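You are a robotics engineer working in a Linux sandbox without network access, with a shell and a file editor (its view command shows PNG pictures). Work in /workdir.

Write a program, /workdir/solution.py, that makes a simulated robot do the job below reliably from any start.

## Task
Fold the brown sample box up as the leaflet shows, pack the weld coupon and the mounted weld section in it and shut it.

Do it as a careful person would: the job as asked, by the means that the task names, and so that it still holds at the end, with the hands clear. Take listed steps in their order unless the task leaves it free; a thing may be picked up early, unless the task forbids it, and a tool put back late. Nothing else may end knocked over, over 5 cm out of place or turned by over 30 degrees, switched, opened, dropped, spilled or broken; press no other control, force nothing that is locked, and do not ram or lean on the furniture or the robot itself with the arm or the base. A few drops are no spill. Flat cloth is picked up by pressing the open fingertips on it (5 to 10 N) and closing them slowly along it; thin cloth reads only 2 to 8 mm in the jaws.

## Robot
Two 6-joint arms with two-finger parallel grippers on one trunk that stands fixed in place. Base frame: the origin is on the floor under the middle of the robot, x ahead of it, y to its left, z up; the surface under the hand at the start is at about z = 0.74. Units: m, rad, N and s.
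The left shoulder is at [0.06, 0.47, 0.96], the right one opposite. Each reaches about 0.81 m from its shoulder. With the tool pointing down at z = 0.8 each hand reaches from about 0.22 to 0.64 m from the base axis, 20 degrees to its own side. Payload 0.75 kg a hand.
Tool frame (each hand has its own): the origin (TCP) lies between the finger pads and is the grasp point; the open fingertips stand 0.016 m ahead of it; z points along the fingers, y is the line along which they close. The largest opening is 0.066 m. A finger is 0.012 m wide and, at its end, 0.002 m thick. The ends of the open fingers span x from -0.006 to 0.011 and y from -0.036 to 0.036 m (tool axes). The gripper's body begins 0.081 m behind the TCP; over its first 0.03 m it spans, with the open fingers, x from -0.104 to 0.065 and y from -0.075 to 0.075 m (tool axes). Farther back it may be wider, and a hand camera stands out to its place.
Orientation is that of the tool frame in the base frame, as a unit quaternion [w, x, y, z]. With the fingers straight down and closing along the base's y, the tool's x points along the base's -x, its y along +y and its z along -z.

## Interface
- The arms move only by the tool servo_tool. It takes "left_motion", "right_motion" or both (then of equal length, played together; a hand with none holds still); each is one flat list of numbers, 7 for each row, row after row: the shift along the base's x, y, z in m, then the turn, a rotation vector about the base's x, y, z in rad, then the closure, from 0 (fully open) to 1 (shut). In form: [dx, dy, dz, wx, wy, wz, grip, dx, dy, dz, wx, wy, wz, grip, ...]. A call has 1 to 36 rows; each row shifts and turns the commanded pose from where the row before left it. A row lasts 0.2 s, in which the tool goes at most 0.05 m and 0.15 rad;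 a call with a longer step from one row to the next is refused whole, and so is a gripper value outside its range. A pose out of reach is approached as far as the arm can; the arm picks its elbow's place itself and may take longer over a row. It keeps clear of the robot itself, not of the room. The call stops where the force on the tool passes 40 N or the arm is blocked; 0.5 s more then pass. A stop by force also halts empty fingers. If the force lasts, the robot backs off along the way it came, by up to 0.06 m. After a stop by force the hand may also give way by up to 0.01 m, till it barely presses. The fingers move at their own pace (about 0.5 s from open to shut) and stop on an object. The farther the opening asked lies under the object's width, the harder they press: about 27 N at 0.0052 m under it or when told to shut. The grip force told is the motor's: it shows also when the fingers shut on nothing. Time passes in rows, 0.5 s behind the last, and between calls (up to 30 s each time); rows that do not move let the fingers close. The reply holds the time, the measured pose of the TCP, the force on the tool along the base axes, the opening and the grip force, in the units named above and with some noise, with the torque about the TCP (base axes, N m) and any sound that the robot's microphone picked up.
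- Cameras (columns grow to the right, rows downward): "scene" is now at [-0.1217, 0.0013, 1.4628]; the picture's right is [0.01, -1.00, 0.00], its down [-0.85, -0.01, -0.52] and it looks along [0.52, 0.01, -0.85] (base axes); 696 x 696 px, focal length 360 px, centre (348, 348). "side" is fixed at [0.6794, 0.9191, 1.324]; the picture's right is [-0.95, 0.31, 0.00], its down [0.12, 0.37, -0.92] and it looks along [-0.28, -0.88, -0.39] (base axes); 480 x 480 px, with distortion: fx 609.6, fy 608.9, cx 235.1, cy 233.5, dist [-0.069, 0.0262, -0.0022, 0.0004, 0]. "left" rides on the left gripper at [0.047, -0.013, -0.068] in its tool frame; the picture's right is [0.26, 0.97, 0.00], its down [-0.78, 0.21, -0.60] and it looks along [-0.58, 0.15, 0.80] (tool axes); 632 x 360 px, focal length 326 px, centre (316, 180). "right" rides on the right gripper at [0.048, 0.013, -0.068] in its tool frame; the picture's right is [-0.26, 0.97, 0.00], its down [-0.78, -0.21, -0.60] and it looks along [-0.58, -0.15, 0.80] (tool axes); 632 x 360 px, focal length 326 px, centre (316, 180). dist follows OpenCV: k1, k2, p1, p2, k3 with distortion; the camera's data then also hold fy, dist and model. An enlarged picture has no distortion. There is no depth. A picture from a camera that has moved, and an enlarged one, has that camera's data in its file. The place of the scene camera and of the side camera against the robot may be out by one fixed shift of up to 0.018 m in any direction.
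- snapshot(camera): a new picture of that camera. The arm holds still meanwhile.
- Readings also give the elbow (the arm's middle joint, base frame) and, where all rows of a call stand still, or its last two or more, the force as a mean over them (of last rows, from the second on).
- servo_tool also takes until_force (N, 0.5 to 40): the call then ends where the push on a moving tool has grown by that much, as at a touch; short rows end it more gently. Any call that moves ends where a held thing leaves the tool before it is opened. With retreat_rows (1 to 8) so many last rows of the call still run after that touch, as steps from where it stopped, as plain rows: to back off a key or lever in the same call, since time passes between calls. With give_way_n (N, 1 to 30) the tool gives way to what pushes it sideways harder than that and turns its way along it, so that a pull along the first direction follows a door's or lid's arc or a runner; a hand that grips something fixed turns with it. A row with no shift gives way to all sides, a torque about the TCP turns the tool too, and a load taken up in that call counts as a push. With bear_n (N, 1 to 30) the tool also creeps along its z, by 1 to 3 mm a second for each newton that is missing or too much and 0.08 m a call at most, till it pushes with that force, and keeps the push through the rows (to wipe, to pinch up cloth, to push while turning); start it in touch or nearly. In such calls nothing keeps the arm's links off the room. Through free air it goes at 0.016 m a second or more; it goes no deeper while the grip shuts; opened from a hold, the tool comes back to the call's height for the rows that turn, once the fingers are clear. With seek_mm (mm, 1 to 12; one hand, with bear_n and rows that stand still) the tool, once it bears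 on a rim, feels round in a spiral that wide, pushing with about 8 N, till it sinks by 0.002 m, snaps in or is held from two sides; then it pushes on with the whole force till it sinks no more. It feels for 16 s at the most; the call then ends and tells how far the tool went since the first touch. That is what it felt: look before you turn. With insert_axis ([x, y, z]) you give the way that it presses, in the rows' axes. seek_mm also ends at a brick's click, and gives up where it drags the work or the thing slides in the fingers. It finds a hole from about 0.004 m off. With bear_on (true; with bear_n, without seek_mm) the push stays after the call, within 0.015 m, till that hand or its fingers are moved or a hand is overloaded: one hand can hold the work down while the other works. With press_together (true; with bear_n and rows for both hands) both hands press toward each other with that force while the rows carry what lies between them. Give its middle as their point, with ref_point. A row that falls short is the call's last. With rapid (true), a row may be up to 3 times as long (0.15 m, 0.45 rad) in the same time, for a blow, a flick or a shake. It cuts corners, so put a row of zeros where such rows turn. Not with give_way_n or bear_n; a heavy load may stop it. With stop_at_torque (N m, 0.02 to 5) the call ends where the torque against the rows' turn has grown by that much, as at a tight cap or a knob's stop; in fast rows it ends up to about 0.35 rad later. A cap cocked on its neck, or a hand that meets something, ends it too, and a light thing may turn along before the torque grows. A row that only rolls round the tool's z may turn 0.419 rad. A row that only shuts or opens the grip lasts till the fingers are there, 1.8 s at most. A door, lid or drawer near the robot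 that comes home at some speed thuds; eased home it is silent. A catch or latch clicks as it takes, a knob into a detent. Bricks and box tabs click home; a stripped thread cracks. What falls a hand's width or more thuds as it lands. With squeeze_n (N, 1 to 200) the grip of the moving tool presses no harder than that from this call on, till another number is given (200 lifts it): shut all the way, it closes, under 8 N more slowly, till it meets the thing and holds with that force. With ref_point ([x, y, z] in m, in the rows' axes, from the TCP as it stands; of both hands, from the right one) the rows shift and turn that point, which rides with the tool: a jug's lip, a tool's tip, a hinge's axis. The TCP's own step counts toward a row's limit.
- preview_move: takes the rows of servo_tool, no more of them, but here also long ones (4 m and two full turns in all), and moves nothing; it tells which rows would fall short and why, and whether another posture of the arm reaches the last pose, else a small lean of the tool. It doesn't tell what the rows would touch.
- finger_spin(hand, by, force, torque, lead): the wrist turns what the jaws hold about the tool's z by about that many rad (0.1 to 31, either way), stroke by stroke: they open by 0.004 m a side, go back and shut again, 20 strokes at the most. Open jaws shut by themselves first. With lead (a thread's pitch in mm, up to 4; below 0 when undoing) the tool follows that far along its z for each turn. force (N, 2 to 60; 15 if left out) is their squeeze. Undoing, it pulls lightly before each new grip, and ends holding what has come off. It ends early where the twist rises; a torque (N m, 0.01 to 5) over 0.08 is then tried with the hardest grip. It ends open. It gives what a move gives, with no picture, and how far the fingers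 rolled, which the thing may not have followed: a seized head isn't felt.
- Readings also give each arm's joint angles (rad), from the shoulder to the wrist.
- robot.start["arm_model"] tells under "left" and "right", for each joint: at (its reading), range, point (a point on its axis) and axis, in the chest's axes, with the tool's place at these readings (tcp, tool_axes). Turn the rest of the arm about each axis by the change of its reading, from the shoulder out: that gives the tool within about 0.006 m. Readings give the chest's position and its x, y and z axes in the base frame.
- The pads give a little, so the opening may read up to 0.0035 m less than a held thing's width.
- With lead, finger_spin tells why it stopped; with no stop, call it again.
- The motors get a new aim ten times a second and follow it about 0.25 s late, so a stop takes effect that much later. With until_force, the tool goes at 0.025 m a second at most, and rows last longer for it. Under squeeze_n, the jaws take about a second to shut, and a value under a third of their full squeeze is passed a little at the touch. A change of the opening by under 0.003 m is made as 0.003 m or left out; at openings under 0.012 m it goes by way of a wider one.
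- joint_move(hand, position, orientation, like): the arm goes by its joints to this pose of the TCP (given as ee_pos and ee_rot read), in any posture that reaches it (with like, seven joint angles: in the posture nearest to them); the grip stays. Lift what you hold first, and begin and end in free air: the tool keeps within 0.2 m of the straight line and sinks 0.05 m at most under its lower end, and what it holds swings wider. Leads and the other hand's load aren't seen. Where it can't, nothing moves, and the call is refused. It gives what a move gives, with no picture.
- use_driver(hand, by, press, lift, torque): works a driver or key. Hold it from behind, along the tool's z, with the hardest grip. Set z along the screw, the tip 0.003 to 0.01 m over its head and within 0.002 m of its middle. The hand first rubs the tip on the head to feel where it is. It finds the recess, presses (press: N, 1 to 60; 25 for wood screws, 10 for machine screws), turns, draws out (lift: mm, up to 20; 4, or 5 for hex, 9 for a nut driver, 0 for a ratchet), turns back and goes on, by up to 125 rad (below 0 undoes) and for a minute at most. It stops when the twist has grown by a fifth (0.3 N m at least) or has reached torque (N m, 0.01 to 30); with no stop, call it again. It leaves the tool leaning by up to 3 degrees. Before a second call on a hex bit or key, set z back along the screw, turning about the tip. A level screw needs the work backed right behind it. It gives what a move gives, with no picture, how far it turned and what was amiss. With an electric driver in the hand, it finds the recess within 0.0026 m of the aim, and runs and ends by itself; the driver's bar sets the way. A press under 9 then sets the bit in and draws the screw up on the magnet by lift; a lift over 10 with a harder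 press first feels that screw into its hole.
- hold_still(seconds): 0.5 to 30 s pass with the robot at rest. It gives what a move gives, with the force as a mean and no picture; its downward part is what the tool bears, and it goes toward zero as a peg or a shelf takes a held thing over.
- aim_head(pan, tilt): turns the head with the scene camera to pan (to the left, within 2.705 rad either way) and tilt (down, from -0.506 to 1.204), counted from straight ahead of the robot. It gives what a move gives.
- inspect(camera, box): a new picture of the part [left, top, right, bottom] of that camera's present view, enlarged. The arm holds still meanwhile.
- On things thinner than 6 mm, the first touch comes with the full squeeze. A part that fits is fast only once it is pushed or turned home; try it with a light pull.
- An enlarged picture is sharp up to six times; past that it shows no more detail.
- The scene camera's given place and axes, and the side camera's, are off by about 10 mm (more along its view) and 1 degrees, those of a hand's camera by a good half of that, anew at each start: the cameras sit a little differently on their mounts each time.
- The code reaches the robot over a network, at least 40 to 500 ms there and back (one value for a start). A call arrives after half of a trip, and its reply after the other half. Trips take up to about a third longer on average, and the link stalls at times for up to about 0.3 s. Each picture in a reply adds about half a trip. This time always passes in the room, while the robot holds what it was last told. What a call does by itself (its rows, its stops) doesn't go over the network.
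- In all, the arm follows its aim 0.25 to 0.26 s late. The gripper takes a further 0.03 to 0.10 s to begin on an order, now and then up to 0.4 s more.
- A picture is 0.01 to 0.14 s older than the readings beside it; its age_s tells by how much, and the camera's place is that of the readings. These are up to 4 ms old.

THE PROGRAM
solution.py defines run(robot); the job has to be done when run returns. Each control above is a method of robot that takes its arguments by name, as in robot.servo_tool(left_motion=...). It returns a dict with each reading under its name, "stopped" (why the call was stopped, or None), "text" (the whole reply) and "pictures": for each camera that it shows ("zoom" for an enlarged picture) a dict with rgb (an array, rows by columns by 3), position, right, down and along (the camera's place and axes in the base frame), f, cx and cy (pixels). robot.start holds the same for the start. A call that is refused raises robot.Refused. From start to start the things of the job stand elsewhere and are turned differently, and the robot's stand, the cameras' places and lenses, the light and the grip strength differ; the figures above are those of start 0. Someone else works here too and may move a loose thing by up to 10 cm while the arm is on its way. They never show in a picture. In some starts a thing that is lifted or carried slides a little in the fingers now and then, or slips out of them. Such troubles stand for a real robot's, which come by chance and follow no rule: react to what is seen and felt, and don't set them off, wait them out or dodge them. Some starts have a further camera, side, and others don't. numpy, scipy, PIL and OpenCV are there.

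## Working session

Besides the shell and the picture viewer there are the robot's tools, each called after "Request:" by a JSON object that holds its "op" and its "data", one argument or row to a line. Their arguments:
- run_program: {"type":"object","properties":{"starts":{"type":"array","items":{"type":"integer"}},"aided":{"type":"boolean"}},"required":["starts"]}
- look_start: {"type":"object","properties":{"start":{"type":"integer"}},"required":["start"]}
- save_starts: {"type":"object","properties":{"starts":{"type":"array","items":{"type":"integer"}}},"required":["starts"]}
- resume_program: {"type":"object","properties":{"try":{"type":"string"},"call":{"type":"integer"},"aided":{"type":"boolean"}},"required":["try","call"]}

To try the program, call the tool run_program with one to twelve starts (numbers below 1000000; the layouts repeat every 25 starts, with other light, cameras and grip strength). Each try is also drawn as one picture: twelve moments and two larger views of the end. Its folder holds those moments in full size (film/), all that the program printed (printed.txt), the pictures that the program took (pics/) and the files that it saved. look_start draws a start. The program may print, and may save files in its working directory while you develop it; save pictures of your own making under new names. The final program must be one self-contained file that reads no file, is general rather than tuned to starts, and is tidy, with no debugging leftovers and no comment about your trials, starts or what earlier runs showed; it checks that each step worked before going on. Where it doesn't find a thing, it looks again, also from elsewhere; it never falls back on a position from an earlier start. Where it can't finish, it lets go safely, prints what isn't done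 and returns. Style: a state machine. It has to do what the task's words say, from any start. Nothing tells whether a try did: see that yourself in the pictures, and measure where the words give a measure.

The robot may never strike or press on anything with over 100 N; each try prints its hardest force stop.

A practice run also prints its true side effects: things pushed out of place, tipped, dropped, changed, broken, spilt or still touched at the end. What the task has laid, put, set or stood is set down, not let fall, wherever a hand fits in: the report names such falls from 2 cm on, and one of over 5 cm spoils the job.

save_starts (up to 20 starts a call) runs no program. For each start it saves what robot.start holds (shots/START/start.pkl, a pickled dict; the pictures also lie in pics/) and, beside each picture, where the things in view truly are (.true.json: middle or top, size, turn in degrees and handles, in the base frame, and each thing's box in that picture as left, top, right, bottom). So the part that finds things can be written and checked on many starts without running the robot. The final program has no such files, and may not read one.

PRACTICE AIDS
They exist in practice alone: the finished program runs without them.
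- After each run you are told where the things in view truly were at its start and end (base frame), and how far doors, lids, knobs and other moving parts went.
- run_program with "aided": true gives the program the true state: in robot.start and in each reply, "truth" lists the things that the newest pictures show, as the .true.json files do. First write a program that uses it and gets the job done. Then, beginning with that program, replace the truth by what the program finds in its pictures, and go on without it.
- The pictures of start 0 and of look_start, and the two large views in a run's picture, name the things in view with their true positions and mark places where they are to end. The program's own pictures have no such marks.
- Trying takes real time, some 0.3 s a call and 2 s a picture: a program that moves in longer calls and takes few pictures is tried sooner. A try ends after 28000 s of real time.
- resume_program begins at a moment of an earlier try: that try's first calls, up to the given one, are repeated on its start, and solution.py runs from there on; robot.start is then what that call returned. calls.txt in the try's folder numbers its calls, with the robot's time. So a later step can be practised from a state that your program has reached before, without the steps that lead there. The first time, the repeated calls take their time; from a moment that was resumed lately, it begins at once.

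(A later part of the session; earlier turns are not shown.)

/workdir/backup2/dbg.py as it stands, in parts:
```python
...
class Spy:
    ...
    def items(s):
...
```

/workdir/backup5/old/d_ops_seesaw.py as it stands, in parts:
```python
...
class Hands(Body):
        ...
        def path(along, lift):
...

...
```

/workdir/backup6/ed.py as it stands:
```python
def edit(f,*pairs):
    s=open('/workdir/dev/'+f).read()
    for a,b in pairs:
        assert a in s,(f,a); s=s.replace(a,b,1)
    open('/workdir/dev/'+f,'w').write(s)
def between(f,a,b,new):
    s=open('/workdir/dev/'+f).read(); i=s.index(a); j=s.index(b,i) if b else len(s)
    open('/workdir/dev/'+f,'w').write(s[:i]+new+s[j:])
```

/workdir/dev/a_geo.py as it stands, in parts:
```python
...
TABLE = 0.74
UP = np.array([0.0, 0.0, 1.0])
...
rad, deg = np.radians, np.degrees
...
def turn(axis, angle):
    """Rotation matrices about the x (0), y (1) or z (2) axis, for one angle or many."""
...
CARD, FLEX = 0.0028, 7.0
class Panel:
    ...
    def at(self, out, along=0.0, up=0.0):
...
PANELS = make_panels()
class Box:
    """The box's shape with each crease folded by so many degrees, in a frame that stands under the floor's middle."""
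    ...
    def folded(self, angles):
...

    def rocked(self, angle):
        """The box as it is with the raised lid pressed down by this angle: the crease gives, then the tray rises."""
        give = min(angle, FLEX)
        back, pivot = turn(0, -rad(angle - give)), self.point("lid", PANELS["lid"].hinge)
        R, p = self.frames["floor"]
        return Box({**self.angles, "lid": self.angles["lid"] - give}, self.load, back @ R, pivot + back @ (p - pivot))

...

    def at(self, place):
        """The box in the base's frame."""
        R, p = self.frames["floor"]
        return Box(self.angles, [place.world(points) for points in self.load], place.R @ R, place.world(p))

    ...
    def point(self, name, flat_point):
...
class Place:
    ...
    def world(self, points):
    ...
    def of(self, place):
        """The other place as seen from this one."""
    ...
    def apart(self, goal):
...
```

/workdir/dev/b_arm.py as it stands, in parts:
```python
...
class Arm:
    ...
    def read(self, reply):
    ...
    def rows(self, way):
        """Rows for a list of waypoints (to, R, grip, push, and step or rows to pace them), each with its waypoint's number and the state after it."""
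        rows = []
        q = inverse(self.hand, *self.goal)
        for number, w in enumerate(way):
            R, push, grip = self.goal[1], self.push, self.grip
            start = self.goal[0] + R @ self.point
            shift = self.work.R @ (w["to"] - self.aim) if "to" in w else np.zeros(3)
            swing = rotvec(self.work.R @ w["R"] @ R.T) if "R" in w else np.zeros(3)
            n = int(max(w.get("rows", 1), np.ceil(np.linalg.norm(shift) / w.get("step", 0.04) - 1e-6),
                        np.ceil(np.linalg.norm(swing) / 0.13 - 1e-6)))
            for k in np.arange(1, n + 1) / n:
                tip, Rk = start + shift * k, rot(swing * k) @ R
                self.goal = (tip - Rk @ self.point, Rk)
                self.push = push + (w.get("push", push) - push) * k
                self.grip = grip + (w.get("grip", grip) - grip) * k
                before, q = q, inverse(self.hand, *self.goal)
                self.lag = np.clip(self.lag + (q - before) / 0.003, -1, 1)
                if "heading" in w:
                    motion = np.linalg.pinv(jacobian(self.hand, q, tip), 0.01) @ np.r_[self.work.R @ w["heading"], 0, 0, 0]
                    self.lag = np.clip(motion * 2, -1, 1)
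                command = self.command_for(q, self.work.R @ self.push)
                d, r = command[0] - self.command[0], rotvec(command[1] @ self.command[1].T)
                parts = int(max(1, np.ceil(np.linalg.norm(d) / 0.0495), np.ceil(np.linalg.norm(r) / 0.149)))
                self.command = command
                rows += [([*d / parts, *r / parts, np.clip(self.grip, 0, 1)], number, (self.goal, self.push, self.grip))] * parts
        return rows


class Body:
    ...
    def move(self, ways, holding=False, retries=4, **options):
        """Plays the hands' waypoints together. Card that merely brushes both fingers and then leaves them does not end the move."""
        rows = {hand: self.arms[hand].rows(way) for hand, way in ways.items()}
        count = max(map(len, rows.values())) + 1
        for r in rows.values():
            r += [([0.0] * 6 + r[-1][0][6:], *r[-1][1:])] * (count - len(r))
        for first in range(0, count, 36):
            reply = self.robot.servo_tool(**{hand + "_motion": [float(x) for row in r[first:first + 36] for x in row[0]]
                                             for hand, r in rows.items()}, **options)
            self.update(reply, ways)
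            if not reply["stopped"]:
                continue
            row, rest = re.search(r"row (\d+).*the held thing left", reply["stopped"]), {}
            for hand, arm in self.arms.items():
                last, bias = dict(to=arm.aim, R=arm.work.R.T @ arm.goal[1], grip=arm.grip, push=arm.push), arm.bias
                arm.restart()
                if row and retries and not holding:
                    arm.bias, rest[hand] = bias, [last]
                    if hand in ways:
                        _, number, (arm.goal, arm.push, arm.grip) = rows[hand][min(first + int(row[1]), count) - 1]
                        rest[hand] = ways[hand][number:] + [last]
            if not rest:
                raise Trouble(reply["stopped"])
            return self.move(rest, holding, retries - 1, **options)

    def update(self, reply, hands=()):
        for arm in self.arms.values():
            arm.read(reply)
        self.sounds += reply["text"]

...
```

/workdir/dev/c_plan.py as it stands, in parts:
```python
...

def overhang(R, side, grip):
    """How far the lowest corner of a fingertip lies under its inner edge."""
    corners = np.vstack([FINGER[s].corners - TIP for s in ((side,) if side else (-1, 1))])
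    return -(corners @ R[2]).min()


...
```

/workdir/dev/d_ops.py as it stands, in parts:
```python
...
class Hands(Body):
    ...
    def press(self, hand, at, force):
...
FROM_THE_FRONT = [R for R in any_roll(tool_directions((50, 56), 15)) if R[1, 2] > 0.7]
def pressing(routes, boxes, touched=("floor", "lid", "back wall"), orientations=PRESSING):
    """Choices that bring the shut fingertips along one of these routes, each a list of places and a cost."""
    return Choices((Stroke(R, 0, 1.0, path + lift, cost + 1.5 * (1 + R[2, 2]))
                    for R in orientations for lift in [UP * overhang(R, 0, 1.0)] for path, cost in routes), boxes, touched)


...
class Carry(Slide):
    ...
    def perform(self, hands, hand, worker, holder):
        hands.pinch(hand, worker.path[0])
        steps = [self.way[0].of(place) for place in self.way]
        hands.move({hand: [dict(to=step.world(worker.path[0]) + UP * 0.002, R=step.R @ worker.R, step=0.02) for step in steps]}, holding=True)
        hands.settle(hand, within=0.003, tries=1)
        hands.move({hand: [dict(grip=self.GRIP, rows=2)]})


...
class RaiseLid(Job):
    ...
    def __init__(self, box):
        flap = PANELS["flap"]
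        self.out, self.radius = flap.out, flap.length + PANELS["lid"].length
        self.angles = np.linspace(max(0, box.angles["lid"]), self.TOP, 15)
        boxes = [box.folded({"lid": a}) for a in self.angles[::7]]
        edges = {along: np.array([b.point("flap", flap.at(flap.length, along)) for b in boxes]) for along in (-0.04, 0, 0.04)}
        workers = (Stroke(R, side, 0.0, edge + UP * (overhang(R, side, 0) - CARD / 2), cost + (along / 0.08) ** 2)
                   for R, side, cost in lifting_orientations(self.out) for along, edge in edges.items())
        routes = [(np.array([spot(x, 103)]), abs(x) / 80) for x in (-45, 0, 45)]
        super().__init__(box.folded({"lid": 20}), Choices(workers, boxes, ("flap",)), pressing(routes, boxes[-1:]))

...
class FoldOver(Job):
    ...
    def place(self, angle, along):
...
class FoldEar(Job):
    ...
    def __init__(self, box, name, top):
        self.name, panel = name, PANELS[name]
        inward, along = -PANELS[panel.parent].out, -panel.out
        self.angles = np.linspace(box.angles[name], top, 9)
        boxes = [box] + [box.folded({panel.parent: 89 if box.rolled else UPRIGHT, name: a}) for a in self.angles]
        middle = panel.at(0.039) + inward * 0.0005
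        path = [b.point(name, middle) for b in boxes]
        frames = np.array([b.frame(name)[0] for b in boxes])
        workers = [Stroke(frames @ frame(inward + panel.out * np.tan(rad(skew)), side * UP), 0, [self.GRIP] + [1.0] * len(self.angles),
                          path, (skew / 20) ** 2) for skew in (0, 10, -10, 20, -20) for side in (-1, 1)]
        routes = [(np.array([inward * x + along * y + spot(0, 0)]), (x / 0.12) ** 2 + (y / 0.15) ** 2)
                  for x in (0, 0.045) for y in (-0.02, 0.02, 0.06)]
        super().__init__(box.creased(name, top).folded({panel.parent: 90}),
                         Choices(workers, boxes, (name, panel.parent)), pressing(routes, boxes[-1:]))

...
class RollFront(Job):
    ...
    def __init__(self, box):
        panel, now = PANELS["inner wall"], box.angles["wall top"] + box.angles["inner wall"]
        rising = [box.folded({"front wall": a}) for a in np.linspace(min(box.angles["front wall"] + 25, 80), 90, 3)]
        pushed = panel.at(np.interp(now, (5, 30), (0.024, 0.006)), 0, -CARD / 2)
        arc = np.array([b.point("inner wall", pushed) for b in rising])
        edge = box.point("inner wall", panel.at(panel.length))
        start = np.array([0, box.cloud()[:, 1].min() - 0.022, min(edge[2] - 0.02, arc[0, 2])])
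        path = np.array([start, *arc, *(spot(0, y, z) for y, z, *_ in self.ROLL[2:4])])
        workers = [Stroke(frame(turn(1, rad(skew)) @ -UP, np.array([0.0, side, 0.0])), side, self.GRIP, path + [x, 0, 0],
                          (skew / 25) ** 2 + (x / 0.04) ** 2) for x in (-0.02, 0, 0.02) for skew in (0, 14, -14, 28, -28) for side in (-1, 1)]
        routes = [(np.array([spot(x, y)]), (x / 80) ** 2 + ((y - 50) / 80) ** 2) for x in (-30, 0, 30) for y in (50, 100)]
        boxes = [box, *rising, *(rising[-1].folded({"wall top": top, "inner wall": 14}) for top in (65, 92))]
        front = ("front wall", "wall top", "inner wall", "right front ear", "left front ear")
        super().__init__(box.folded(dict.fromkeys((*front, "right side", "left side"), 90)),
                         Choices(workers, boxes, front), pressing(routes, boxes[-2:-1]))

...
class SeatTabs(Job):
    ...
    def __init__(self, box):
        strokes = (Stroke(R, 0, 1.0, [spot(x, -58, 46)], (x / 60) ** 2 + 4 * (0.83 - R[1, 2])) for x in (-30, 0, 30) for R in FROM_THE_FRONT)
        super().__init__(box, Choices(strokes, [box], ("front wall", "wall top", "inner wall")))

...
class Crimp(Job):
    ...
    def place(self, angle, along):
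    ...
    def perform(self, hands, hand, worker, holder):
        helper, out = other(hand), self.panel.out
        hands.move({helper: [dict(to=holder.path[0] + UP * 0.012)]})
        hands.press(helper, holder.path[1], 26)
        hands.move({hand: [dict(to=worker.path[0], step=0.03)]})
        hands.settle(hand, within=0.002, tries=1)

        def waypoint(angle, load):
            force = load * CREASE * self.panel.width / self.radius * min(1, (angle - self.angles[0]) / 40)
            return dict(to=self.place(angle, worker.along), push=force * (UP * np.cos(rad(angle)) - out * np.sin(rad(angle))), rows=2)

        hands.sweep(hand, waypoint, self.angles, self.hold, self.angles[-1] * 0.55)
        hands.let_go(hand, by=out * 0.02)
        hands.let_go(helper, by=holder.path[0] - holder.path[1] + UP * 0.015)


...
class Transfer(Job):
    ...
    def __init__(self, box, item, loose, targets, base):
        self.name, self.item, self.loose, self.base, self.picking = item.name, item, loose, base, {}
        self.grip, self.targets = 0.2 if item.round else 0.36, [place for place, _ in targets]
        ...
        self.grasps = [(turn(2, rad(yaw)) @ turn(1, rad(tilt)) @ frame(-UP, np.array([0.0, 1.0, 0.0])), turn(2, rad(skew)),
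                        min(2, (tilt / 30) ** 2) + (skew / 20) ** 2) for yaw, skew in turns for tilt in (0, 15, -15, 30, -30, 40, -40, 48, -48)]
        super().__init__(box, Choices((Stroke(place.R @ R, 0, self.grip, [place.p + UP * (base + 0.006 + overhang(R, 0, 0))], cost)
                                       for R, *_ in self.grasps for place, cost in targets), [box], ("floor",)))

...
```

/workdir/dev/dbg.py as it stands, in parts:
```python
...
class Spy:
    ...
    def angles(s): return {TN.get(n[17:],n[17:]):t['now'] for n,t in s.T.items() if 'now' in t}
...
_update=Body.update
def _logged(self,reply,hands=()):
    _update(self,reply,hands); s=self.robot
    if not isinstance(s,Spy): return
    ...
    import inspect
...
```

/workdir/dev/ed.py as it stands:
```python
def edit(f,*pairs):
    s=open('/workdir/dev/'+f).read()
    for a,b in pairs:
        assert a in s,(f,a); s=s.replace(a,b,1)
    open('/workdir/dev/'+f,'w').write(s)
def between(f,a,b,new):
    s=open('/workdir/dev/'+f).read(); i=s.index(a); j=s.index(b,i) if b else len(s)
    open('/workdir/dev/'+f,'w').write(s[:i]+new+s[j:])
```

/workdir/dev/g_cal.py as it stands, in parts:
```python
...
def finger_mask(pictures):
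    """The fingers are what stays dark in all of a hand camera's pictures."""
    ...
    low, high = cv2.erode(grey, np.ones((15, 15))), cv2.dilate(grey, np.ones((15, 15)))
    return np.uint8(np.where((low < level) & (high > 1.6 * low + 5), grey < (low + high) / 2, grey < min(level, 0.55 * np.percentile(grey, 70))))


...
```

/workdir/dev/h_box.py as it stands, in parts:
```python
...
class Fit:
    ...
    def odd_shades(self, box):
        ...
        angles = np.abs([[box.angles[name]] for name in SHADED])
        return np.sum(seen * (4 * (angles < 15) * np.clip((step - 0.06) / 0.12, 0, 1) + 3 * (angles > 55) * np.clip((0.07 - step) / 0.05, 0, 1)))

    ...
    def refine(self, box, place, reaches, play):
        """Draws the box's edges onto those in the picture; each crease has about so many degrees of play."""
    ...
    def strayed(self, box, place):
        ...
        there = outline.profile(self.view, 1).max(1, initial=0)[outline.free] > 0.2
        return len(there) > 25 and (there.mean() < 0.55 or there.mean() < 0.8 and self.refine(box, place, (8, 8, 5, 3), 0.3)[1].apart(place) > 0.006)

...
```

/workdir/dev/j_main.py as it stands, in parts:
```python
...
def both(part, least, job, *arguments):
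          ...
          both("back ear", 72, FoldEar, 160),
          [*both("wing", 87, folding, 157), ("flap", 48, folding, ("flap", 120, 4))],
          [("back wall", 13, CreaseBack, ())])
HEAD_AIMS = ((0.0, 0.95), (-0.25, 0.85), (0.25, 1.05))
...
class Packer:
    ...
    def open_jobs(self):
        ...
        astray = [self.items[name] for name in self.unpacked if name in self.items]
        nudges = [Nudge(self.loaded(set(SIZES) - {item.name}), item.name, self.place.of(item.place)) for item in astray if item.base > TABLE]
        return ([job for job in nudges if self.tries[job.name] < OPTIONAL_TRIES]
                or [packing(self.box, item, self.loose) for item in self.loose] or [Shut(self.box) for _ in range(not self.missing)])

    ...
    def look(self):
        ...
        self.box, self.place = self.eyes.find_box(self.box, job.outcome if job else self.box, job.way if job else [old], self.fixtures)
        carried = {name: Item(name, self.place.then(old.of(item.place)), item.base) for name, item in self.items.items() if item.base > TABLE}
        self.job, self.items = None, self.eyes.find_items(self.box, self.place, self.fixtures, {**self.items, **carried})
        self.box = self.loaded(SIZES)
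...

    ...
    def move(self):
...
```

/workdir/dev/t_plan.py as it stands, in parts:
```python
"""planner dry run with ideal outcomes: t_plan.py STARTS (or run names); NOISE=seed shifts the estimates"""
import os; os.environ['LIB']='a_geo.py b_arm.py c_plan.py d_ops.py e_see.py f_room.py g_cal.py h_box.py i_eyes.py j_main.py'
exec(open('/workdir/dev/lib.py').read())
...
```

```bash
cd /workdir/dev; python3 - <<'EOF'
from ed import *
between('a_geo.py','    def rocked(self, angle):','    def at(self, place):','''    def turned(self, name, angle):
        """The box with its front raised by this angle about one of the creases behind the floor."""
        back, pivot = turn(0, -rad(angle)), self.point(name, PANELS[name].hinge)
        R, p = self.frames["floor"]
        return Box(self.angles, self.load, back @ R, pivot + back @ (p - pivot))

    def rocked(self, angle):
        """The box as it is with the raised lid pressed down by this angle: the crease gives, then the tray rises."""
        give = min(angle, FLEX)
        first = np.clip(self.angles["back wall"], 0, angle - give)
        return self.folded({"lid": self.angles["lid"] - give}).turned("back wall", first).turned("lid", angle - give - first)

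    def tipped(self, angle):
        """The box as it is with the back wall flat on the table and the tray turned up by this angle."""
        return self.folded({"back wall": angle}).turned("back wall", angle)

''')
edit('c_plan.py',('def overhang(R, side, grip):','def overhang(R, side):'))
s=open('d_ops.py').read()
s=s.replace('overhang(R, 0, 1.0)','overhang(R, 0)').replace('overhang(R, side, 0)','overhang(R, side)').replace('overhang(R, 0, 0)','overhang(R, 0)')
open('d_ops.py','w').write(s)
edit('b_arm.py',('self.update(reply, ways)','self.update(reply)'),('def update(self, reply, hands=()):','def update(self, reply):'),
 ('''        """Rows for a list of waypoints (to, R, grip, push, and step or rows to pace them), each with its waypoint's number and the state after it."""''',
  '''        """Rows for a list of waypoints, each with its waypoint's number and the state after it.

        A waypoint may give to, R, grip and push, and step or rows to pace it.
        """'''))
edit('dbg.py',('''def _logged(self,reply,hands=()):
    _update(self,reply,hands); s=self.robot''','''def _logged(self,reply):
    import sys; hands=sys._getframe(1).f_locals.get('ways',())
    _update(self,reply); s=self.robot'''))
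edit('d_ops.py',
 ('''        hands.move({hand: [dict(to=step.world(worker.path[0]) + UP * 0.002, R=step.R @ worker.R, step=0.02) for step in steps]}, holding=True)
''','''        way = [dict(to=step.world(worker.path[0]) + UP * 0.002, R=step.R @ worker.R, step=0.02) for step in steps]
        hands.move({hand: way}, holding=True)
'''),
 ('''(skew / 25) ** 2 + (x / 0.04) ** 2) for x in (-0.02, 0, 0.02) for skew in (0, 14, -14, 28, -28) for side in (-1, 1)]''',
  '''(skew / 25) ** 2 + (x / 0.04) ** 2)
                   for x in (-0.02, 0, 0.02) for skew in (0, 14, -14, 28, -28) for side in (-1, 1)]'''),
 ('''4 * (0.83 - R[1, 2])) for x in (-30, 0, 30) for R in FROM_THE_FRONT)''','''4 * (0.83 - R[1, 2]))
                   for x in (-30, 0, 30) for R in FROM_THE_FRONT)'''),
 ('''(skew / 20) ** 2) for yaw, skew in turns for tilt''','''(skew / 20) ** 2)
                       for yaw, skew in turns for tilt'''),
 ('''        hands.move({helper: [dict(to=holder.path[0] + UP * 0.012)]})
        hands.press(helper, holder.path[1], 26)''','''        hands.move({helper: [dict(to=holder.path[0] + UP * 0.012), dict(to=holder.path[1] + UP * 0.03, step=0.01)]})
        hands.press(helper, holder.path[1], 26)'''))
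edit('g_cal.py',('''    return np.uint8(np.where((low < level) & (high > 1.6 * low + 5), grey < (low + high) / 2, grey < min(level, 0.55 * np.percentile(grey, 70))))''',
 '''    at_edge = (low < level) & (high > 1.6 * low + 5)
    return np.uint8(np.where(at_edge, grey < (low + high) / 2, grey < min(level, 0.55 * np.percentile(grey, 70))))'''))
edit('h_box.py',('''        return np.sum(seen * (4 * (angles < 15) * np.clip((step - 0.06) / 0.12, 0, 1) + 3 * (angles > 55) * np.clip((0.07 - step) / 0.05, 0, 1)))''',
 '''        uneven, even = np.clip((step - 0.06) / 0.12, 0, 1), np.clip((0.07 - step) / 0.05, 0, 1)
        return np.sum(seen * (4 * (angles < 15) * uneven + 3 * (angles > 55) * even))'''),
 ('''        return len(there) > 25 and (there.mean() < 0.55 or there.mean() < 0.8 and self.refine(box, place, (8, 8, 5, 3), 0.3)[1].apart(place) > 0.006)''',
  '''        if len(there) <= 25 or there.mean() >= 0.8:
            return False
        return there.mean() < 0.55 or self.refine(box, place, (8, 8, 5, 3), 0.3)[1].apart(place) > 0.006'''))
edit('j_main.py',('''self.place.of(item.place)) for item in astray if item.base > TABLE]''','''self.place.of(item.place))
                  for item in astray if item.base > TABLE]'''),
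 ('''item.base) for name, item in self.items.items() if item.base > TABLE}''','''item.base)
                   for name, item in self.items.items() if item.base > TABLE}'''))
s=open('a_geo.py').read()
if not s.startswith('"""'):
    open('a_geo.py','w').write('''"""Folds the brown sample box as its leaflet shows, packs the weld coupon and the mounted weld section in it and shuts it.

The program is a state machine (`Packer`). It maps the table and calibrates the cameras and the arms on the flat blank. Then,
over and over, it fits a model of the box to a picture, takes the first step that is still open, slides the box to where both
hands can do that step, and does it. A step that has not worked shows in the next picture and is done again.
"""

'''+s)
EOF
mkdir -p /tmp/old; cp [a-j]_*.py /tmp/old/
(OMP_NUM_THREADS=1 python3 t_plan.py 0 1 2 3 4 5 > /tmp/p_old_a.txt 2>&1 &  OMP_NUM_THREADS=1 python3 t_plan.py 9 14 15 17 20 22 > /tmp/p_old_b.txt 2>&1; wait); cat /tmp/p_old_?.txt
```

```text
0 63s PARK-sec:0.4 PARK-cou:0.8 D1(37,-10,168) D1(33,-1,196) lid:0.2 D2(39,6,226) Ls:0.8 C2(45,3,175) C1(49,-0,137) Rs:1.1 Rfe:1.2 C0(41,8,176) Lfe:0.4 C0(45,2,177) fw:0.5 roll:0.3 tabs:0.0 C0(41,-4,176) Lbe:0.5 C3(39,2,6) Rbe:0.5 C0(49,-13,16) flap:0.7 C0(49,-10,36) Rw:0.6 C0(53,-4,84) Lw:0.8 C0(49,-3,45) bw:3.3 C0(49,3,47) cou:0.3 sec:1.8 C0(43,4,19) shut:0.0
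1 69s D0(46,1,158) lid:0.5 D1(38,-6,218) D1(33,-6,278) D1(40,-8,328) Rs:0.8 PARK-sec:0.9 PARK-sec:1.0 PARK-cou:0.7 C2(46,1,357) C1(50,7,19) Ls:1.2 Lfe:1.5 C0(42,-6,347) Rfe:0.4 fw:0.5 roll:0.2 tabs:0.0 C0(40,3,7) Rbe:0.5 C4(36,-1,196) C0(40,-7,178) Lbe:0.5 C0(50,5,136) Lw:0.6 C0(50,8,145) flap:0.8 C0(56,2,84) Rw:0.8 C0(48,-4,44) bw:3.3 C0(47,5,75) cou:0.0 sec:1.3 C1(48,5,6) shut:0.0
2 43s D0(36,1,199) lid:0.2 PARK-sec:0.2 D0(38,7,210) Ls:1.2 C0(40,13,289) Rs:1.0 Rfe:1.7 C0(36,13,210) Lfe:0.4 C0(36,7,189) fw:0.5 roll:0.2 tabs:0.0 C0(40,-8,179) Lbe:0.5 C4(40,7,350) Rbe:0.5 C0(44,-9,18) flap:0.7 Rw:1.3 C0(42,-26,338) Lw:0.9 C0(36,-20,348) bw:3.3 C0(38,-2,289) cou:0.0 C0(36,4,260) sec:0.3 C0(36,4,188) shut:0.0
3 38s lid:1.1 D0(47,-5,145) Rs:1.3 PARK-cou:0.2 C0(37,6,205) Ls:1.1 Lfe:0.4 C0(45,6,154) Rfe:0.8 fw:0.9 roll:0.2 tabs:0.0 C0(40,-6,175) Lbe:0.5 C2(36,-2,345) C0(40,4,5) Rbe:0.5 C0(46,-5,36) Rw:0.6 flap:0.9 C0(54,-5,86) Lw:0.8 C0(48,-5,45) bw:3.3 C0(44,5,56) cou:0.0 sec:0.6 C0(43,4,17) shut:0.0
4 30s lid:0.6 D0(49,1,161) Rs:2.0 C0(38,-5,211) Ls:1.7 Lfe:0.9 C0(47,-1,162) Rfe:0.8 fw:1.0 roll:0.5 tabs:0.1 C0(42,-5,170) Lbe:0.5 C0(35,4,219) Rbe:2.2 C0(31,7,259) Rw:0.6 Lw:1.3 C0(45,9,157) flap:0.9 bw:3.7 cou:0.0 sec:0.4 shut:0.0
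5 28s lid:0.3 D1(47,-9,153) Rs:1.2 C0(38,-3,213) Ls:1.2 Lfe:1.0 C0(48,0,165) Rfe:0.8 fw:1.4 roll:0.5 tabs:0.0 C0(42,-5,175) Lbe:0.5 C0(46,-3,35) Rbe:1.1 C0(56,-3,85) Lw:0.6 Rw:1.8 C0(54,9,145) flap:0.9 bw:3.4 cou:0.3 sec:1.0 C0(50,6,164) shut:0.0
9 46s PARK-cou:2.3 D0(44,0,164) D0(46,4,162) lid:0.2 D3(50,-2,135) D1(52,-5,121) Rs:0.8 C0(42,-2,223) Ls:1.2 Rfe:0.9 Lfe:1.5 C0(42,-9,161) fw:0.5 roll:0.8 tabs:0.0 Lbe:0.6 C0(41,-3,221) Rbe:2.2 C0(47,3,141) Lw:0.6 flap:0.8 C0(59,-15,90) Rw:0.8 C0(51,-16,59) bw:3.4 C0(45,-0,99) cou:1.1 sec:3.2 C0(43,-0,159) shut:0.0
14 50s D3(35,-1,197) lid:0.2 D4(42,-10,170) D1(49,-13,150) Rs:0.9 PARK-cou:0.5 C0(39,2,219) Ls:1.1 Lfe:1.1 C0(47,-1,158) Rfe:0.8 fw:0.8 roll:0.5 tabs:0.1 C0(42,-3,168) Lbe:0.6 C1(38,-0,8) Rbe:0.5 C0(51,-10,39) Rw:0.7 C0(43,-18,359) flap:0.7 C0(42,-24,338) Lw:0.9 C0(37,-18,349) bw:3.3 C0(36,-6,18) cou:0.3 sec:1.8 shut:0.1
15 43s lid:0.5 D0(38,-11,335) Rs:1.0 C1(44,-5,16) C1(46,-3,35) Ls:1.5 Lfe:1.1 C0(40,-8,6) Rfe:0.4 fw:0.5 roll:0.3 tabs:0.0 C0(40,1,6) Rbe:0.5 C4(41,-7,176) Lbe:0.5 C0(48,1,135) Lw:0.6 flap:1.5 C0(53,1,95) Rw:0.8 C0(49,1,134) bw:3.3 cou:0.3 C0(49,10,124) sec:0.2 C0(49,6,165) shut:0.0
17 33s D0(43,0,166) lid:0.3 PARK-sec:4.7 D4(49,-9,153) Rs:1.1 PARK-cou:4.3 C2(51,7,126) Ls:1.5 Rfe:0.8 C1(33,-8,197) Lfe:1.0 C0(43,-11,167) fw:0.5 roll:1.1 tabs:0.0 Lbe:1.9 C0(35,-9,206) Rbe:3.4 C0(33,-12,286) Lw:0.6 C0(34,-20,323) flap:0.8 C0(44,-20,34) Rw:1.2 bw:3.5 sec:0.2 C0(46,-2,94) cou:1.3 C0(44,-2,164) shut:0.0
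20 33s D4(38,1,177) lid:0.2 PARK-sec:1.4 D3(48,-5,137) Rs:0.8 PARK-cou:1.5 C1(52,7,116) Ls:1.3 C0(40,4,186) Lfe:0.4 C0(45,4,156) Rfe:0.8 C0(43,-5,165) fw:0.5 roll:0.6 tabs:0.0 Lbe:0.6 C0(43,2,12) Rbe:0.7 C0(53,-14,62) Rw:0.6 Lw:1.3 C0(42,-20,2) flap:1.0 C0(36,-21,353) bw:3.3 C0(39,-5,22) cou:0.3 sec:1.8 shut:0.1
22 41s D0(35,3,181) lid:0.2 PARK-cou:1.8 PARK-sec:0.2 D0(37,9,202) Ls:1.2 C1(45,6,173) C2(49,4,161) Rs:2.2 Rfe:0.8 C0(43,10,181) Lfe:0.4 fw:1.0 roll:0.3 tabs:0.0 C0(39,-5,182) Lbe:0.5 C4(39,7,341) C0(42,7,350) Rbe:0.6 C0(47,-1,40) Rw:0.6 flap:0.9 C0(51,-1,87) Lw:0.8 C0(47,-1,46) bw:3.3 cou:1.0 sec:1.9 C0(43,-1,16) shut:0.0
```

```bash
cd /workdir/dev; python3 - <<'EOF'
from ed import *
edit('j_main.py',('''          [*both("wing", 87, folding, 157), ("flap", 48, folding, ("flap", 120, 4))],
          [("back wall", 13, CreaseBack, ())])''','''          [("back wall", 13, CreaseBack, ())],
          [*both("wing", 87, folding, 157), ("flap", 48, folding, ("flap", 120, 4))])'''))
EOF
(OMP_NUM_THREADS=1 python3 t_plan.py 0 1 2 3 4 5 > /tmp/p_new_a.txt 2>&1 &  OMP_NUM_THREADS=1 python3 t_plan.py 9 14 15 17 20 22 > /tmp/p_new_b.txt 2>&1; wait); cat /tmp/p_new_?.txt | sed -E 's/^([0-9]+ [0-9]+s).*tabs:/\1 tabs:/'
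```

```text
0 37s tabs:0.0 C0(41,-4,176) Lbe:0.5 C3(39,2,6) Rbe:0.5 C0(41,-7,16) bw:1.8 Rw:1.4 C0(43,-16,6) flap:0.7 C0(41,-22,334) Lw:1.1 C0(40,-0,25) cou:0.3 sec:0.6 shut:0.1
1 37s tabs:0.0 C0(40,3,7) Rbe:0.5 C4(36,-1,196) C0(40,-7,178) Lbe:0.5 C0(40,5,166) bw:1.8 Lw:1.7 flap:1.7 C0(36,17,235) Rw:1.0 cou:0.0 sec:0.9 C0(36,14,194) shut:0.0
2 35s tabs:0.0 C0(40,-8,179) Lbe:0.5 C4(40,7,350) Rbe:0.5 C0(40,-6,8) bw:1.8 flap:1.6 C0(44,-12,28) Rw:0.9 C0(46,-27,348) Lw:1.0 C0(38,-3,289) cou:0.0 C0(36,4,260) sec:0.3 C0(36,4,188) shut:0.0
3 32s tabs:0.0 C0(40,-6,175) Lbe:0.5 C2(36,-2,345) C0(40,4,5) Rbe:0.5 C0(42,-5,16) bw:1.8 Rw:1.9 C0(42,-17,6) flap:0.7 C0(44,-24,345) Lw:1.0 C0(33,-6,286) cou:0.0 sec:1.3 C0(35,-7,357) shut:0.0
4 35s tabs:0.1 C0(42,-5,170) Lbe:0.5 C0(35,4,219) Rbe:2.2 C0(40,7,179) bw:1.8 flap:1.4 C0(45,12,147) Lw:0.9 C2(50,-21,48) Rw:0.9 C0(46,3,88) cou:0.0 sec:1.3 C0(46,2,158) shut:0.0
5 31s tabs:0.0 C0(42,-5,175) Lbe:0.5 C0(46,-3,35) Rbe:1.1 bw:1.8 C0(54,-12,85) Lw:0.7 Rw:1.0 C0(51,-24,25) flap:1.1 C0(45,3,64) cou:0.0 C0(51,17,14) sec:0.4 C0(45,11,353) shut:0.0
9 30s tabs:0.0 Lbe:0.6 C0(41,-3,221) Rbe:2.2 C0(47,3,141) bw:1.8 flap:0.8 Lw:1.2 C1(57,-18,50) Rw:0.9 C0(49,-0,69) cou:1.1 sec:4.7 C0(49,-3,9) shut:0.0
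14 30s tabs:0.1 C0(42,-3,168) Lbe:0.6 C1(38,-0,8) Rbe:0.5 C0(41,-10,9) bw:1.8 C0(41,-19,359) flap:0.7 C0(42,-24,338) Lw:1.0 C0(42,-15,29) Rw:1.0 C0(40,-3,28) cou:0.3 sec:1.5 shut:0.7
15 34s tabs:0.0 C0(40,1,6) Rbe:0.5 C4(41,-7,176) Lbe:0.5 C0(40,4,165) bw:1.8 C0(47,7,155) flap:0.7 Lw:1.3 C0(54,-5,84) Rw:1.0 C0(48,7,84) cou:0.0 sec:0.8 C1(44,4,15) shut:0.0
17 29s tabs:0.0 Lbe:1.9 C0(35,-9,206) Rbe:3.4 C0(47,3,146) bw:1.8 flap:0.7 Lw:1.5 C1(44,-21,33) Rw:1.5 sec:0.2 C0(46,-3,94) cou:1.3 C0(46,-3,164) shut:0.0
20 32s tabs:0.0 Lbe:0.6 C0(43,2,12) Rbe:0.7 C0(42,-5,22) bw:1.8 C0(42,-20,2) flap:0.7 C0(44,-24,343) Lw:1.0 C0(44,-20,32) Rw:1.0 C0(38,-6,22) cou:0.3 sec:1.8 shut:0.1
22 42s tabs:0.0 C0(39,-5,182) Lbe:0.5 C4(39,7,341) C0(42,7,350) Rbe:0.6 C0(41,-4,20) bw:1.8 Rw:2.0 C0(48,-10,17) flap:0.7 C0(42,-25,336) Lw:1.0 C0(34,-4,286) cou:0.0 C0(38,2,258) sec:0.3 C0(38,2,189) shut:0.0
```

```bash
cd /workdir/dev; cat [a-j]_*.py dbg.py x_truth.py x_fake.py > /tmp/fk.py; DIR=/tmp/fk5 SOL=/tmp/fk.py OMP_NUM_THREADS=1 python3 fake.py 5 | tail -5; tail -5 /tmp/fk5/out.txt | cut -c1-200; ./mk.sh dbg.py x_cmp.py; python3 -c "import runpy,os; os.chdir('/tmp'); runpy.run_path('/workdir/solution.py')"
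```

```text
714 home r[63 482 282] e[-2 -4 8] F[0 0 -1] | l[273 -290 281] e[-4 4 7] F[0 0 -1]  
  look 716 bw=88 lid=93 fl=86 box=(454,63,np.float64(1604.3681918009609),0)
717 finish  bw=88 lid=93 fl=86 box=(454,63,np.float64(1604.3681918009609),0) 
  look 719 
done: the box is folded, packed and shut
```

Request:
{"op": "run_program", "data": {
  "starts": [137,138,141,143],
  "aided": true
}}

```text
start 137: the program ran to its end; ended at 1586 s after 738 calls; force stops 0; side effects: none; picture: runs/065_start137/film.png
truly, at the start (base frame, m): brown sample box middle [0.45, 0.012, 0.741], turned -177.0 degrees; weld coupon middle [0.419, 0.276, 0.749], turned 57.0 degrees; brown sample box inside top [0.45, 0.01, 0.743], turned -177.0 degrees; mounted weld section middle [0.521, 0.313, 0.749], turned -54.0 degrees; brown sample box right side middle [0.334, 0.005, 0.741], turned to 0.0 degrees (shut 90.0, open 0.0); brown sample box right back ear middle [0.341, -0.1, 0.741], turned to 0.0 degrees (shut 90.0, open 0.0); brown sample box right front ear middle [0.328, 0.112, 0.741], turned to -0.0 degrees (shut 90.0, open 0.0); brown sample box back wall middle [0.456, -0.094, 0.741], turned to -0.0 degrees (shut 90.0, open 0.0); brown sample box front wall middle [0.443, 0.117, 0.741], turned to -0.0 degrees (shut 90.0, open 0.0); brown sample box right lid wing middle [0.357, -0.203, 0.741], turned to 0.0 degrees (shut 90.0, open 0.0); brown sample box inner wall middle [0.44, 0.172, 0.741], turned to 0.0 degrees (shut 90.0, open 0.0); brown sample box wall top middle [0.442, 0.145, 0.741], turned to -0.0 degrees (shut 90.0, open 0.0); brown sample box lid middle [0.462, -0.194, 0.741], turned to 0.0 degrees (shut 90.0, open 0.0);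 brown sample box left front ear middle [0.558, 0.126, 0.741], turned to -0.0 degrees (shut 90.0, open 0.0); brown sample box left side middle [0.565, 0.019, 0.741], turned to 0.0 degrees (shut 90.0, open 0.0); brown sample box left back ear middle [0.571, -0.086, 0.741], turned to 0.0 degrees (shut 90.0, open 0.0)
truly, at the end (base frame, m): brown sample box middle [0.459, 0.073, 0.741], turned 3.0 degrees; weld coupon middle [0.429, 0.107, 0.752], turned 3.0 degrees; brown sample box inside top [0.459, 0.075, 0.743], turned 3.0 degrees; mounted weld section middle [0.501, 0.107, 0.752], turned -51.0 degrees; brown sample box left back ear middle [0.39, 0.148, 0.766], turned to 89.4 degrees (shut 90.0, open 0.0); brown sample box back wall middle [0.454, 0.156, 0.766], turned to 87.4 degrees (shut 90.0, open 0.0); brown sample box left lid wing middle [0.373, 0.073, 0.77], turned to 92.8 degrees (shut 90.0, open 0.0)
truly, parts that move: brown sample box right side turns from 90 (shut) to 0 (open) degrees: 0 at the start, 0 to 151.1 on the way, 89.7 at the end; brown sample box right back ear turns from 90 (shut) to 0 (open) degrees: 0 at the start, -45.6 to 145.8 on the way, 89.4 at the end; brown sample box right front ear turns from 90 (shut) to 0 (open) degrees: -0 at the start, -45.7 to 155.2 on the way, 89.6 at the end; brown sample box back wall turns from 90 (shut) to 0 (open) degrees: -0 at the start, -2.5 to 90.5 on the way, 87.4 at the end; brown sample box front wall turns from 90 (shut) to 0 (open) degrees: -0 at the start, -0 to 90.6 on the way, 89.4 at the end; brown sample box right lid wing turns from 90 (shut) to 0 (open) degrees: 0 at the start, 0 to 164.1 on the way, 95.2 at the end; brown sample box inner wall turns from 90 (shut) to 0 (open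) degrees: 0 at the start, 0 to 109.2 on the way, 85.3 at the end; brown sample box wall top turns from 90 (shut) to 0 (open) degrees: -0 at the start, -0.1 to 98 on the way, 93.9 at the end

start 138: the program ran to its end; ended at 1365 s after 702 calls; force stops 0; side effects: none; picture: runs/065_start138/film.png
truly, at the start (base frame, m): brown sample box middle [0.404, -0.005, 0.741], turned -152.0 degrees; weld coupon middle [0.522, 0.282, 0.749], turned -127.0 degrees; brown sample box inside top [0.405, -0.007, 0.743], turned -152.0 degrees; mounted weld section middle [0.389, 0.309, 0.749], turned 140.0 degrees; brown sample box inner wall middle [0.329, 0.136, 0.741], turned to 0.0 degrees (shut 90.0, open 0.0); brown sample box wall top middle [0.341, 0.112, 0.741], turned to -0.0 degrees (shut 90.0, open 0.0); brown sample box right side middle [0.303, -0.06, 0.741], turned to 0.0 degrees (shut 90.0, open 0.0); brown sample box front wall middle [0.354, 0.088, 0.741], turned to -0.0 degrees (shut 90.0, open 0.0); brown sample box left front ear middle [0.455, 0.144, 0.741], turned to -0.0 degrees (shut 90.0, open 0.0); brown sample box right front ear middle [0.252, 0.034, 0.741], turned to -0.0 degrees (shut 90.0, open 0.0); brown sample box right back ear middle [0.353, -0.153, 0.741], turned to 0.0 degrees (shut 90.0, open 0.0); brown sample box back wall middle [0.455, -0.099, 0.741], turned to -0.0 degrees (shut 90.0, open 0.0); brown sample box left side middle [0.506, 0.049, 0.741], turned to 0.0 degrees (shut 90.0, open 0.0); brown sample box right lid wing middle [0.411, -0.24, 0.741], turned to 0.0 degrees (shut 90.0, open 0.0); brown sample box lid middle [0.502, -0.187, 0.741], turned to 0.0 degrees (shut 90.0, open 0.0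); brown sample box left back ear middle [0.556, -0.043, 0.741], turned to 0.0 degrees (shut 90.0, open 0.0)
truly, at the end (base frame, m): brown sample box middle [0.367, 0.139, 0.741], turned -158.0 degrees; weld coupon middle [0.395, 0.132, 0.752], turned 52.0 degrees; brown sample box inside top [0.368, 0.138, 0.743], turned -158.0 degrees; mounted weld section middle [0.318, 0.14, 0.752], turned 72.0 degrees; brown sample box wall top middle [0.338, 0.212, 0.789], turned to 94.8 degrees (shut 90.0, open 0.0); brown sample box front wall middle [0.336, 0.215, 0.766], turned to 89.4 degrees (shut 90.0, open 0.0); brown sample box inner wall middle [0.339, 0.209, 0.765], turned to 84.3 degrees (shut 90.0, open 0.0); brown sample box left front ear middle [0.395, 0.236, 0.766], turned to 89.6 degrees (shut 90.0, open 0.0); brown sample box lid flap middle [0.341, 0.204, 0.763], turned to 84.8 degrees (shut 90.0, open 0.0); brown sample box right front ear middle [0.28, 0.188, 0.766], turned to 89.6 degrees (shut 90.0, open 0.0); brown sample box lid middle [0.37, 0.133, 0.786], turned to 94.9 degrees (shut 90.0, open 0.0); brown sample box left side middle [0.452, 0.174, 0.766], turned to 89.8 degrees (shut 90.0, open 0.0); brown sample box left lid wing middle [0.448, 0.168, 0.768], turned to 94.9 degrees (shut 90.0, open 0.0); brown sample box right side middle [0.283, 0.105, 0.766], turned to 89.8 degrees (shut 90.0, open 0.0); brown sample box right lid wing middle [0.291, 0.103, 0.768], turned to 95.6 degrees (shut 90.0, open 0.0)
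truly, parts that move: brown sample box inner wall turns from 90 (shut) to 0 (open) degrees: 0 at the start, 0 to 109.6 on the way, 84.3 at the end; brown sample box wall top turns from 90 (shut) to 0 (open) degrees: -0 at the start, -0 to 98.4 on the way, 94.8 at the end; brown sample box right side turns from 90 (shut) to 0 (open) degrees: 0 at the start, 0 to 158.7 on the way, 89.8 at the end; brown sample box front wall turns from 90 (shut) to 0 (open) degrees: -0 at the start, -0 to 90.6 on the way, 89.4 at the end; brown sample box left front ear turns from 90 (shut) to 0 (open) degrees: -0 at the start, -59.1 to 155 on the way, 89.6 at the end; brown sample box right front ear turns from 90 (shut) to 0 (open) degrees: -0 at the start, -71.2 to 149.9 on the way, 89.6 at the end; brown sample box right back ear turns from 90 (shut) to 0 (open) degrees: 0 at the start, -71.2 to 144.7 on the way, 89.4 at the end; brown sample box back wall turns from 90 (shut) to 0 (open) degrees: -0 at the start, -2.6 to 90.5 on the way, 87.6 at the end

start 141: the program ran to its end; ended at 1737 s after 784 calls; force stops 0; side effects: none; picture: runs/065_start141/film.png
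truly, at the start (base frame, m): brown sample box middle [0.466, -0.05, 0.741], turned -162.0 degrees; weld coupon middle [0.49, 0.306, 0.749], turned -148.0 degrees; brown sample box inside top [0.466, -0.051, 0.743], turned -162.0 degrees; mounted weld section middle [0.512, 0.216, 0.749], turned 113.0 degrees; brown sample box right side middle [0.355, -0.085, 0.741], turned to 0.0 degrees (shut 90.0, open 0.0); brown sample box right front ear middle [0.323, 0.017, 0.741], turned to -0.0 degrees (shut 90.0, open 0.0); brown sample box right back ear middle [0.388, -0.185, 0.741], turned to 0.0 degrees (shut 90.0, open 0.0); brown sample box front wall middle [0.433, 0.051, 0.741], turned to -0.0 degrees (shut 90.0, open 0.0); brown sample box back wall middle [0.498, -0.15, 0.741], turned to -0.0 degrees (shut 90.0, open 0.0); brown sample box inner wall middle [0.416, 0.103, 0.741], turned to 0.0 degrees (shut 90.0, open 0.0); brown sample box wall top middle [0.425, 0.077, 0.741], turned to -0.0 degrees (shut 90.0, open 0.0); brown sample box right lid wing middle [0.43, -0.281, 0.741], turned to 0.0 degrees (shut 90.0, open 0.0); brown sample box left front ear middle [0.542, 0.088, 0.741], turned to -0.0 degrees (shut 90.0, open 0.0); brown sample box left side middle [0.576, -0.014, 0.741], turned to 0.0 degrees (shut 90.0, open 0.0); brown sample box lid middle [0.529, -0.246, 0.741], turned to 0.0 degrees (shut 90.0, open 0.0); brown sample box left back ear middle [0.608, -0.114, 0.741], turned to 0.0 degrees (shut 90.0, open 0.0)
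truly, at the end (base frame, m): brown sample box middle [0.444, 0.036, 0.741], turned 16.0 degrees; weld coupon middle [0.463, 0.06, 0.752], turned -133.0 degrees; brown sample box inside top [0.444, 0.037, 0.743], turned 16.0 degrees; mounted weld section middle [0.395, 0.053, 0.752], turned -141.0 degrees; brown sample box left back ear middle [0.361, 0.093, 0.765], turned to 89.4 degrees (shut 90.0, open 0.0); brown sample box back wall middle [0.421, 0.115, 0.766], turned to 87.6 degrees (shut 90.0, open 0.0); brown sample box right back ear middle [0.485, 0.129, 0.765], turned to 89.4 degrees (shut 90.0, open 0.0)
truly, parts that move: brown sample box right side turns from 90 (shut) to 0 (open) degrees: 0 at the start, 0 to 158.6 on the way, 90.1 at the end; brown sample box right front ear turns from 90 (shut) to 0 (open) degrees: -0 at the start, -70.8 to 154.1 on the way, 89.6 at the end; brown sample box right back ear turns from 90 (shut) to 0 (open) degrees: 0 at the start, -70.7 to 147.9 on the way, 89.4 at the end; brown sample box front wall turns from 90 (shut) to 0 (open) degrees: -0 at the start, -0 to 90.8 on the way, 89.4 at the end; brown sample box back wall turns from 90 (shut) to 0 (open) degrees: -0 at the start, -2.6 to 90.5 on the way, 87.6 at the end; brown sample box inner wall turns from 90 (shut) to 0 (open) degrees: 0 at the start, 0 to 109.4 on the way, 84.4 at the end; brown sample box wall top turns from 90 (shut) to 0 (open) degrees: -0 at the start, -0.1 to 98.8 on the way, 94.8 at the end; brown sample box right lid wing turns from 90 (shut) to 0 (open) degrees: 0 at the start, 0 to 163.8 on the way, 92 at the end

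start 143: the program ran to its end; ended at 1441 s after 649 calls; force stops 0; side effects: none; picture: runs/065_start143/film.png
truly, at the start (base frame, m): brown sample box middle [0.415, -0.026, 0.741], turned 151.0 degrees; weld coupon middle [0.415, 0.284, 0.749], turned -66.0 degrees; brown sample box inside top [0.414, -0.028, 0.743], turned 151.0 degrees; mounted weld section middle [0.552, 0.218, 0.749], turned -41.0 degrees; brown sample box back wall middle [0.363, -0.118, 0.741], turned to -0.0 degrees (shut 90.0, open 0.0); brown sample box right side middle [0.314, 0.031, 0.741], turned to 0.0 degrees (shut 90.0, open 0.0); brown sample box right back ear middle [0.263, -0.061, 0.741], turned to 0.0 degrees (shut 90.0, open 0.0); brown sample box front wall middle [0.467, 0.066, 0.741], turned to -0.0 degrees (shut 90.0, open 0.0); brown sample box lid middle [0.314, -0.206, 0.741], turned to -0.0 degrees (shut 90.0, open 0.0); brown sample box right front ear middle [0.367, 0.124, 0.741], turned to -0.0 degrees (shut 90.0, open 0.0); brown sample box left side middle [0.516, -0.083, 0.741], turned to 0.0 degrees (shut 90.0, open 0.0); brown sample box right lid wing middle [0.22, -0.157, 0.741], turned to 0.0 degrees (shut 90.0, open 0.0); brown sample box left back ear middle [0.464, -0.175, 0.741], turned to 0.0 degrees (shut 90.0, open 0.0); brown sample box wall top middle [0.481, 0.09, 0.741], turned to -0.0 degrees (shut 90.0, open 0.0); brown sample box inner wall middle [0.494, 0.113, 0.741], turned to -0.0 degrees (shut 90.0, open 0.0); brown sample box left lid wing middle [0.404, -0.26, 0.741], turned to 0.0 degrees (shut 90.0, open 0.0)
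truly, at the end (base frame, m): brown sample box middle [0.365, 0.111, 0.741], turned -170.0 degrees; weld coupon middle [0.394, 0.105, 0.752], turned 131.0 degrees; brown sample box inside top [0.365, 0.109, 0.743], turned -170.0 degrees; mounted weld section middle [0.328, 0.069, 0.752], turned -179.0 degrees; brown sample box wall top middle [0.351, 0.188, 0.789], turned to 93.5 degrees (shut 90.0, open 0.0); brown sample box front wall middle [0.35, 0.191, 0.766], turned to 89.4 degrees (shut 90.0, open 0.0); brown sample box right front ear middle [0.289, 0.177, 0.766], turned to 89.6 degrees (shut 90.0, open 0.0); brown sample box inner wall middle [0.352, 0.184, 0.765], turned to 85.7 degrees (shut 90.0, open 0.0); brown sample box lid flap middle [0.352, 0.18, 0.763], turned to 84.8 degrees (shut 90.0, open 0.0); brown sample box left front ear middle [0.412, 0.199, 0.766], turned to 89.6 degrees (shut 90.0, open 0.0); brown sample box lid middle [0.366, 0.104, 0.786], turned to 94.9 degrees (shut 90.0, open 0.0); brown sample box right side middle [0.275, 0.094, 0.766], turned to 89.7 degrees (shut 90.0, open 0.0); brown sample box right lid wing middle [0.282, 0.091, 0.768], turned to 94.5 degrees (shut 90.0, open 0.0); brown sample box left side middle [0.455, 0.127, 0.766], turned to 89.6 degrees (shut 90.0, open 0.0); brown sample box left lid wing middle [0.45, 0.122, 0.768], turned to 93.0 degrees (shut 90.0, open 0.0)
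truly, parts that move: brown sample box back wall turns from 90 (shut) to 0 (open) degrees: -0 at the start, -2.5 to 90.5 on the way, 87.5 at the end; brown sample box right side turns from 90 (shut) to 0 (open) degrees: 0 at the start, 0 to 156.5 on the way, 89.7 at the end; brown sample box right back ear turns from 90 (shut) to 0 (open) degrees: 0 at the start, -63.9 to 145.6 on the way, 89.4 at the end; brown sample box front wall turns from 90 (shut) to 0 (open) degrees: -0 at the start, -0 to 90.7 on the way, 89.4 at the end; brown sample box lid turns from 90 (shut) to 0 (open) degrees: -0 at the start, -0 to 94.9 on the way, 94.9 at the end; brown sample box right front ear turns from 90 (shut) to 0 (open) degrees: -0 at the start, -64 to 154.7 on the way, 89.6 at the end; brown sample box left side turns from 90 (shut) to 0 (open) degrees: 0 at the start, 0 to 155.6 on the way, 89.6 at the end; brown sample box right lid wing turns from 90 (shut) to 0 (open) degrees: 0 at the start, 0 to 161.4 on the way, 94.5 at the end
```

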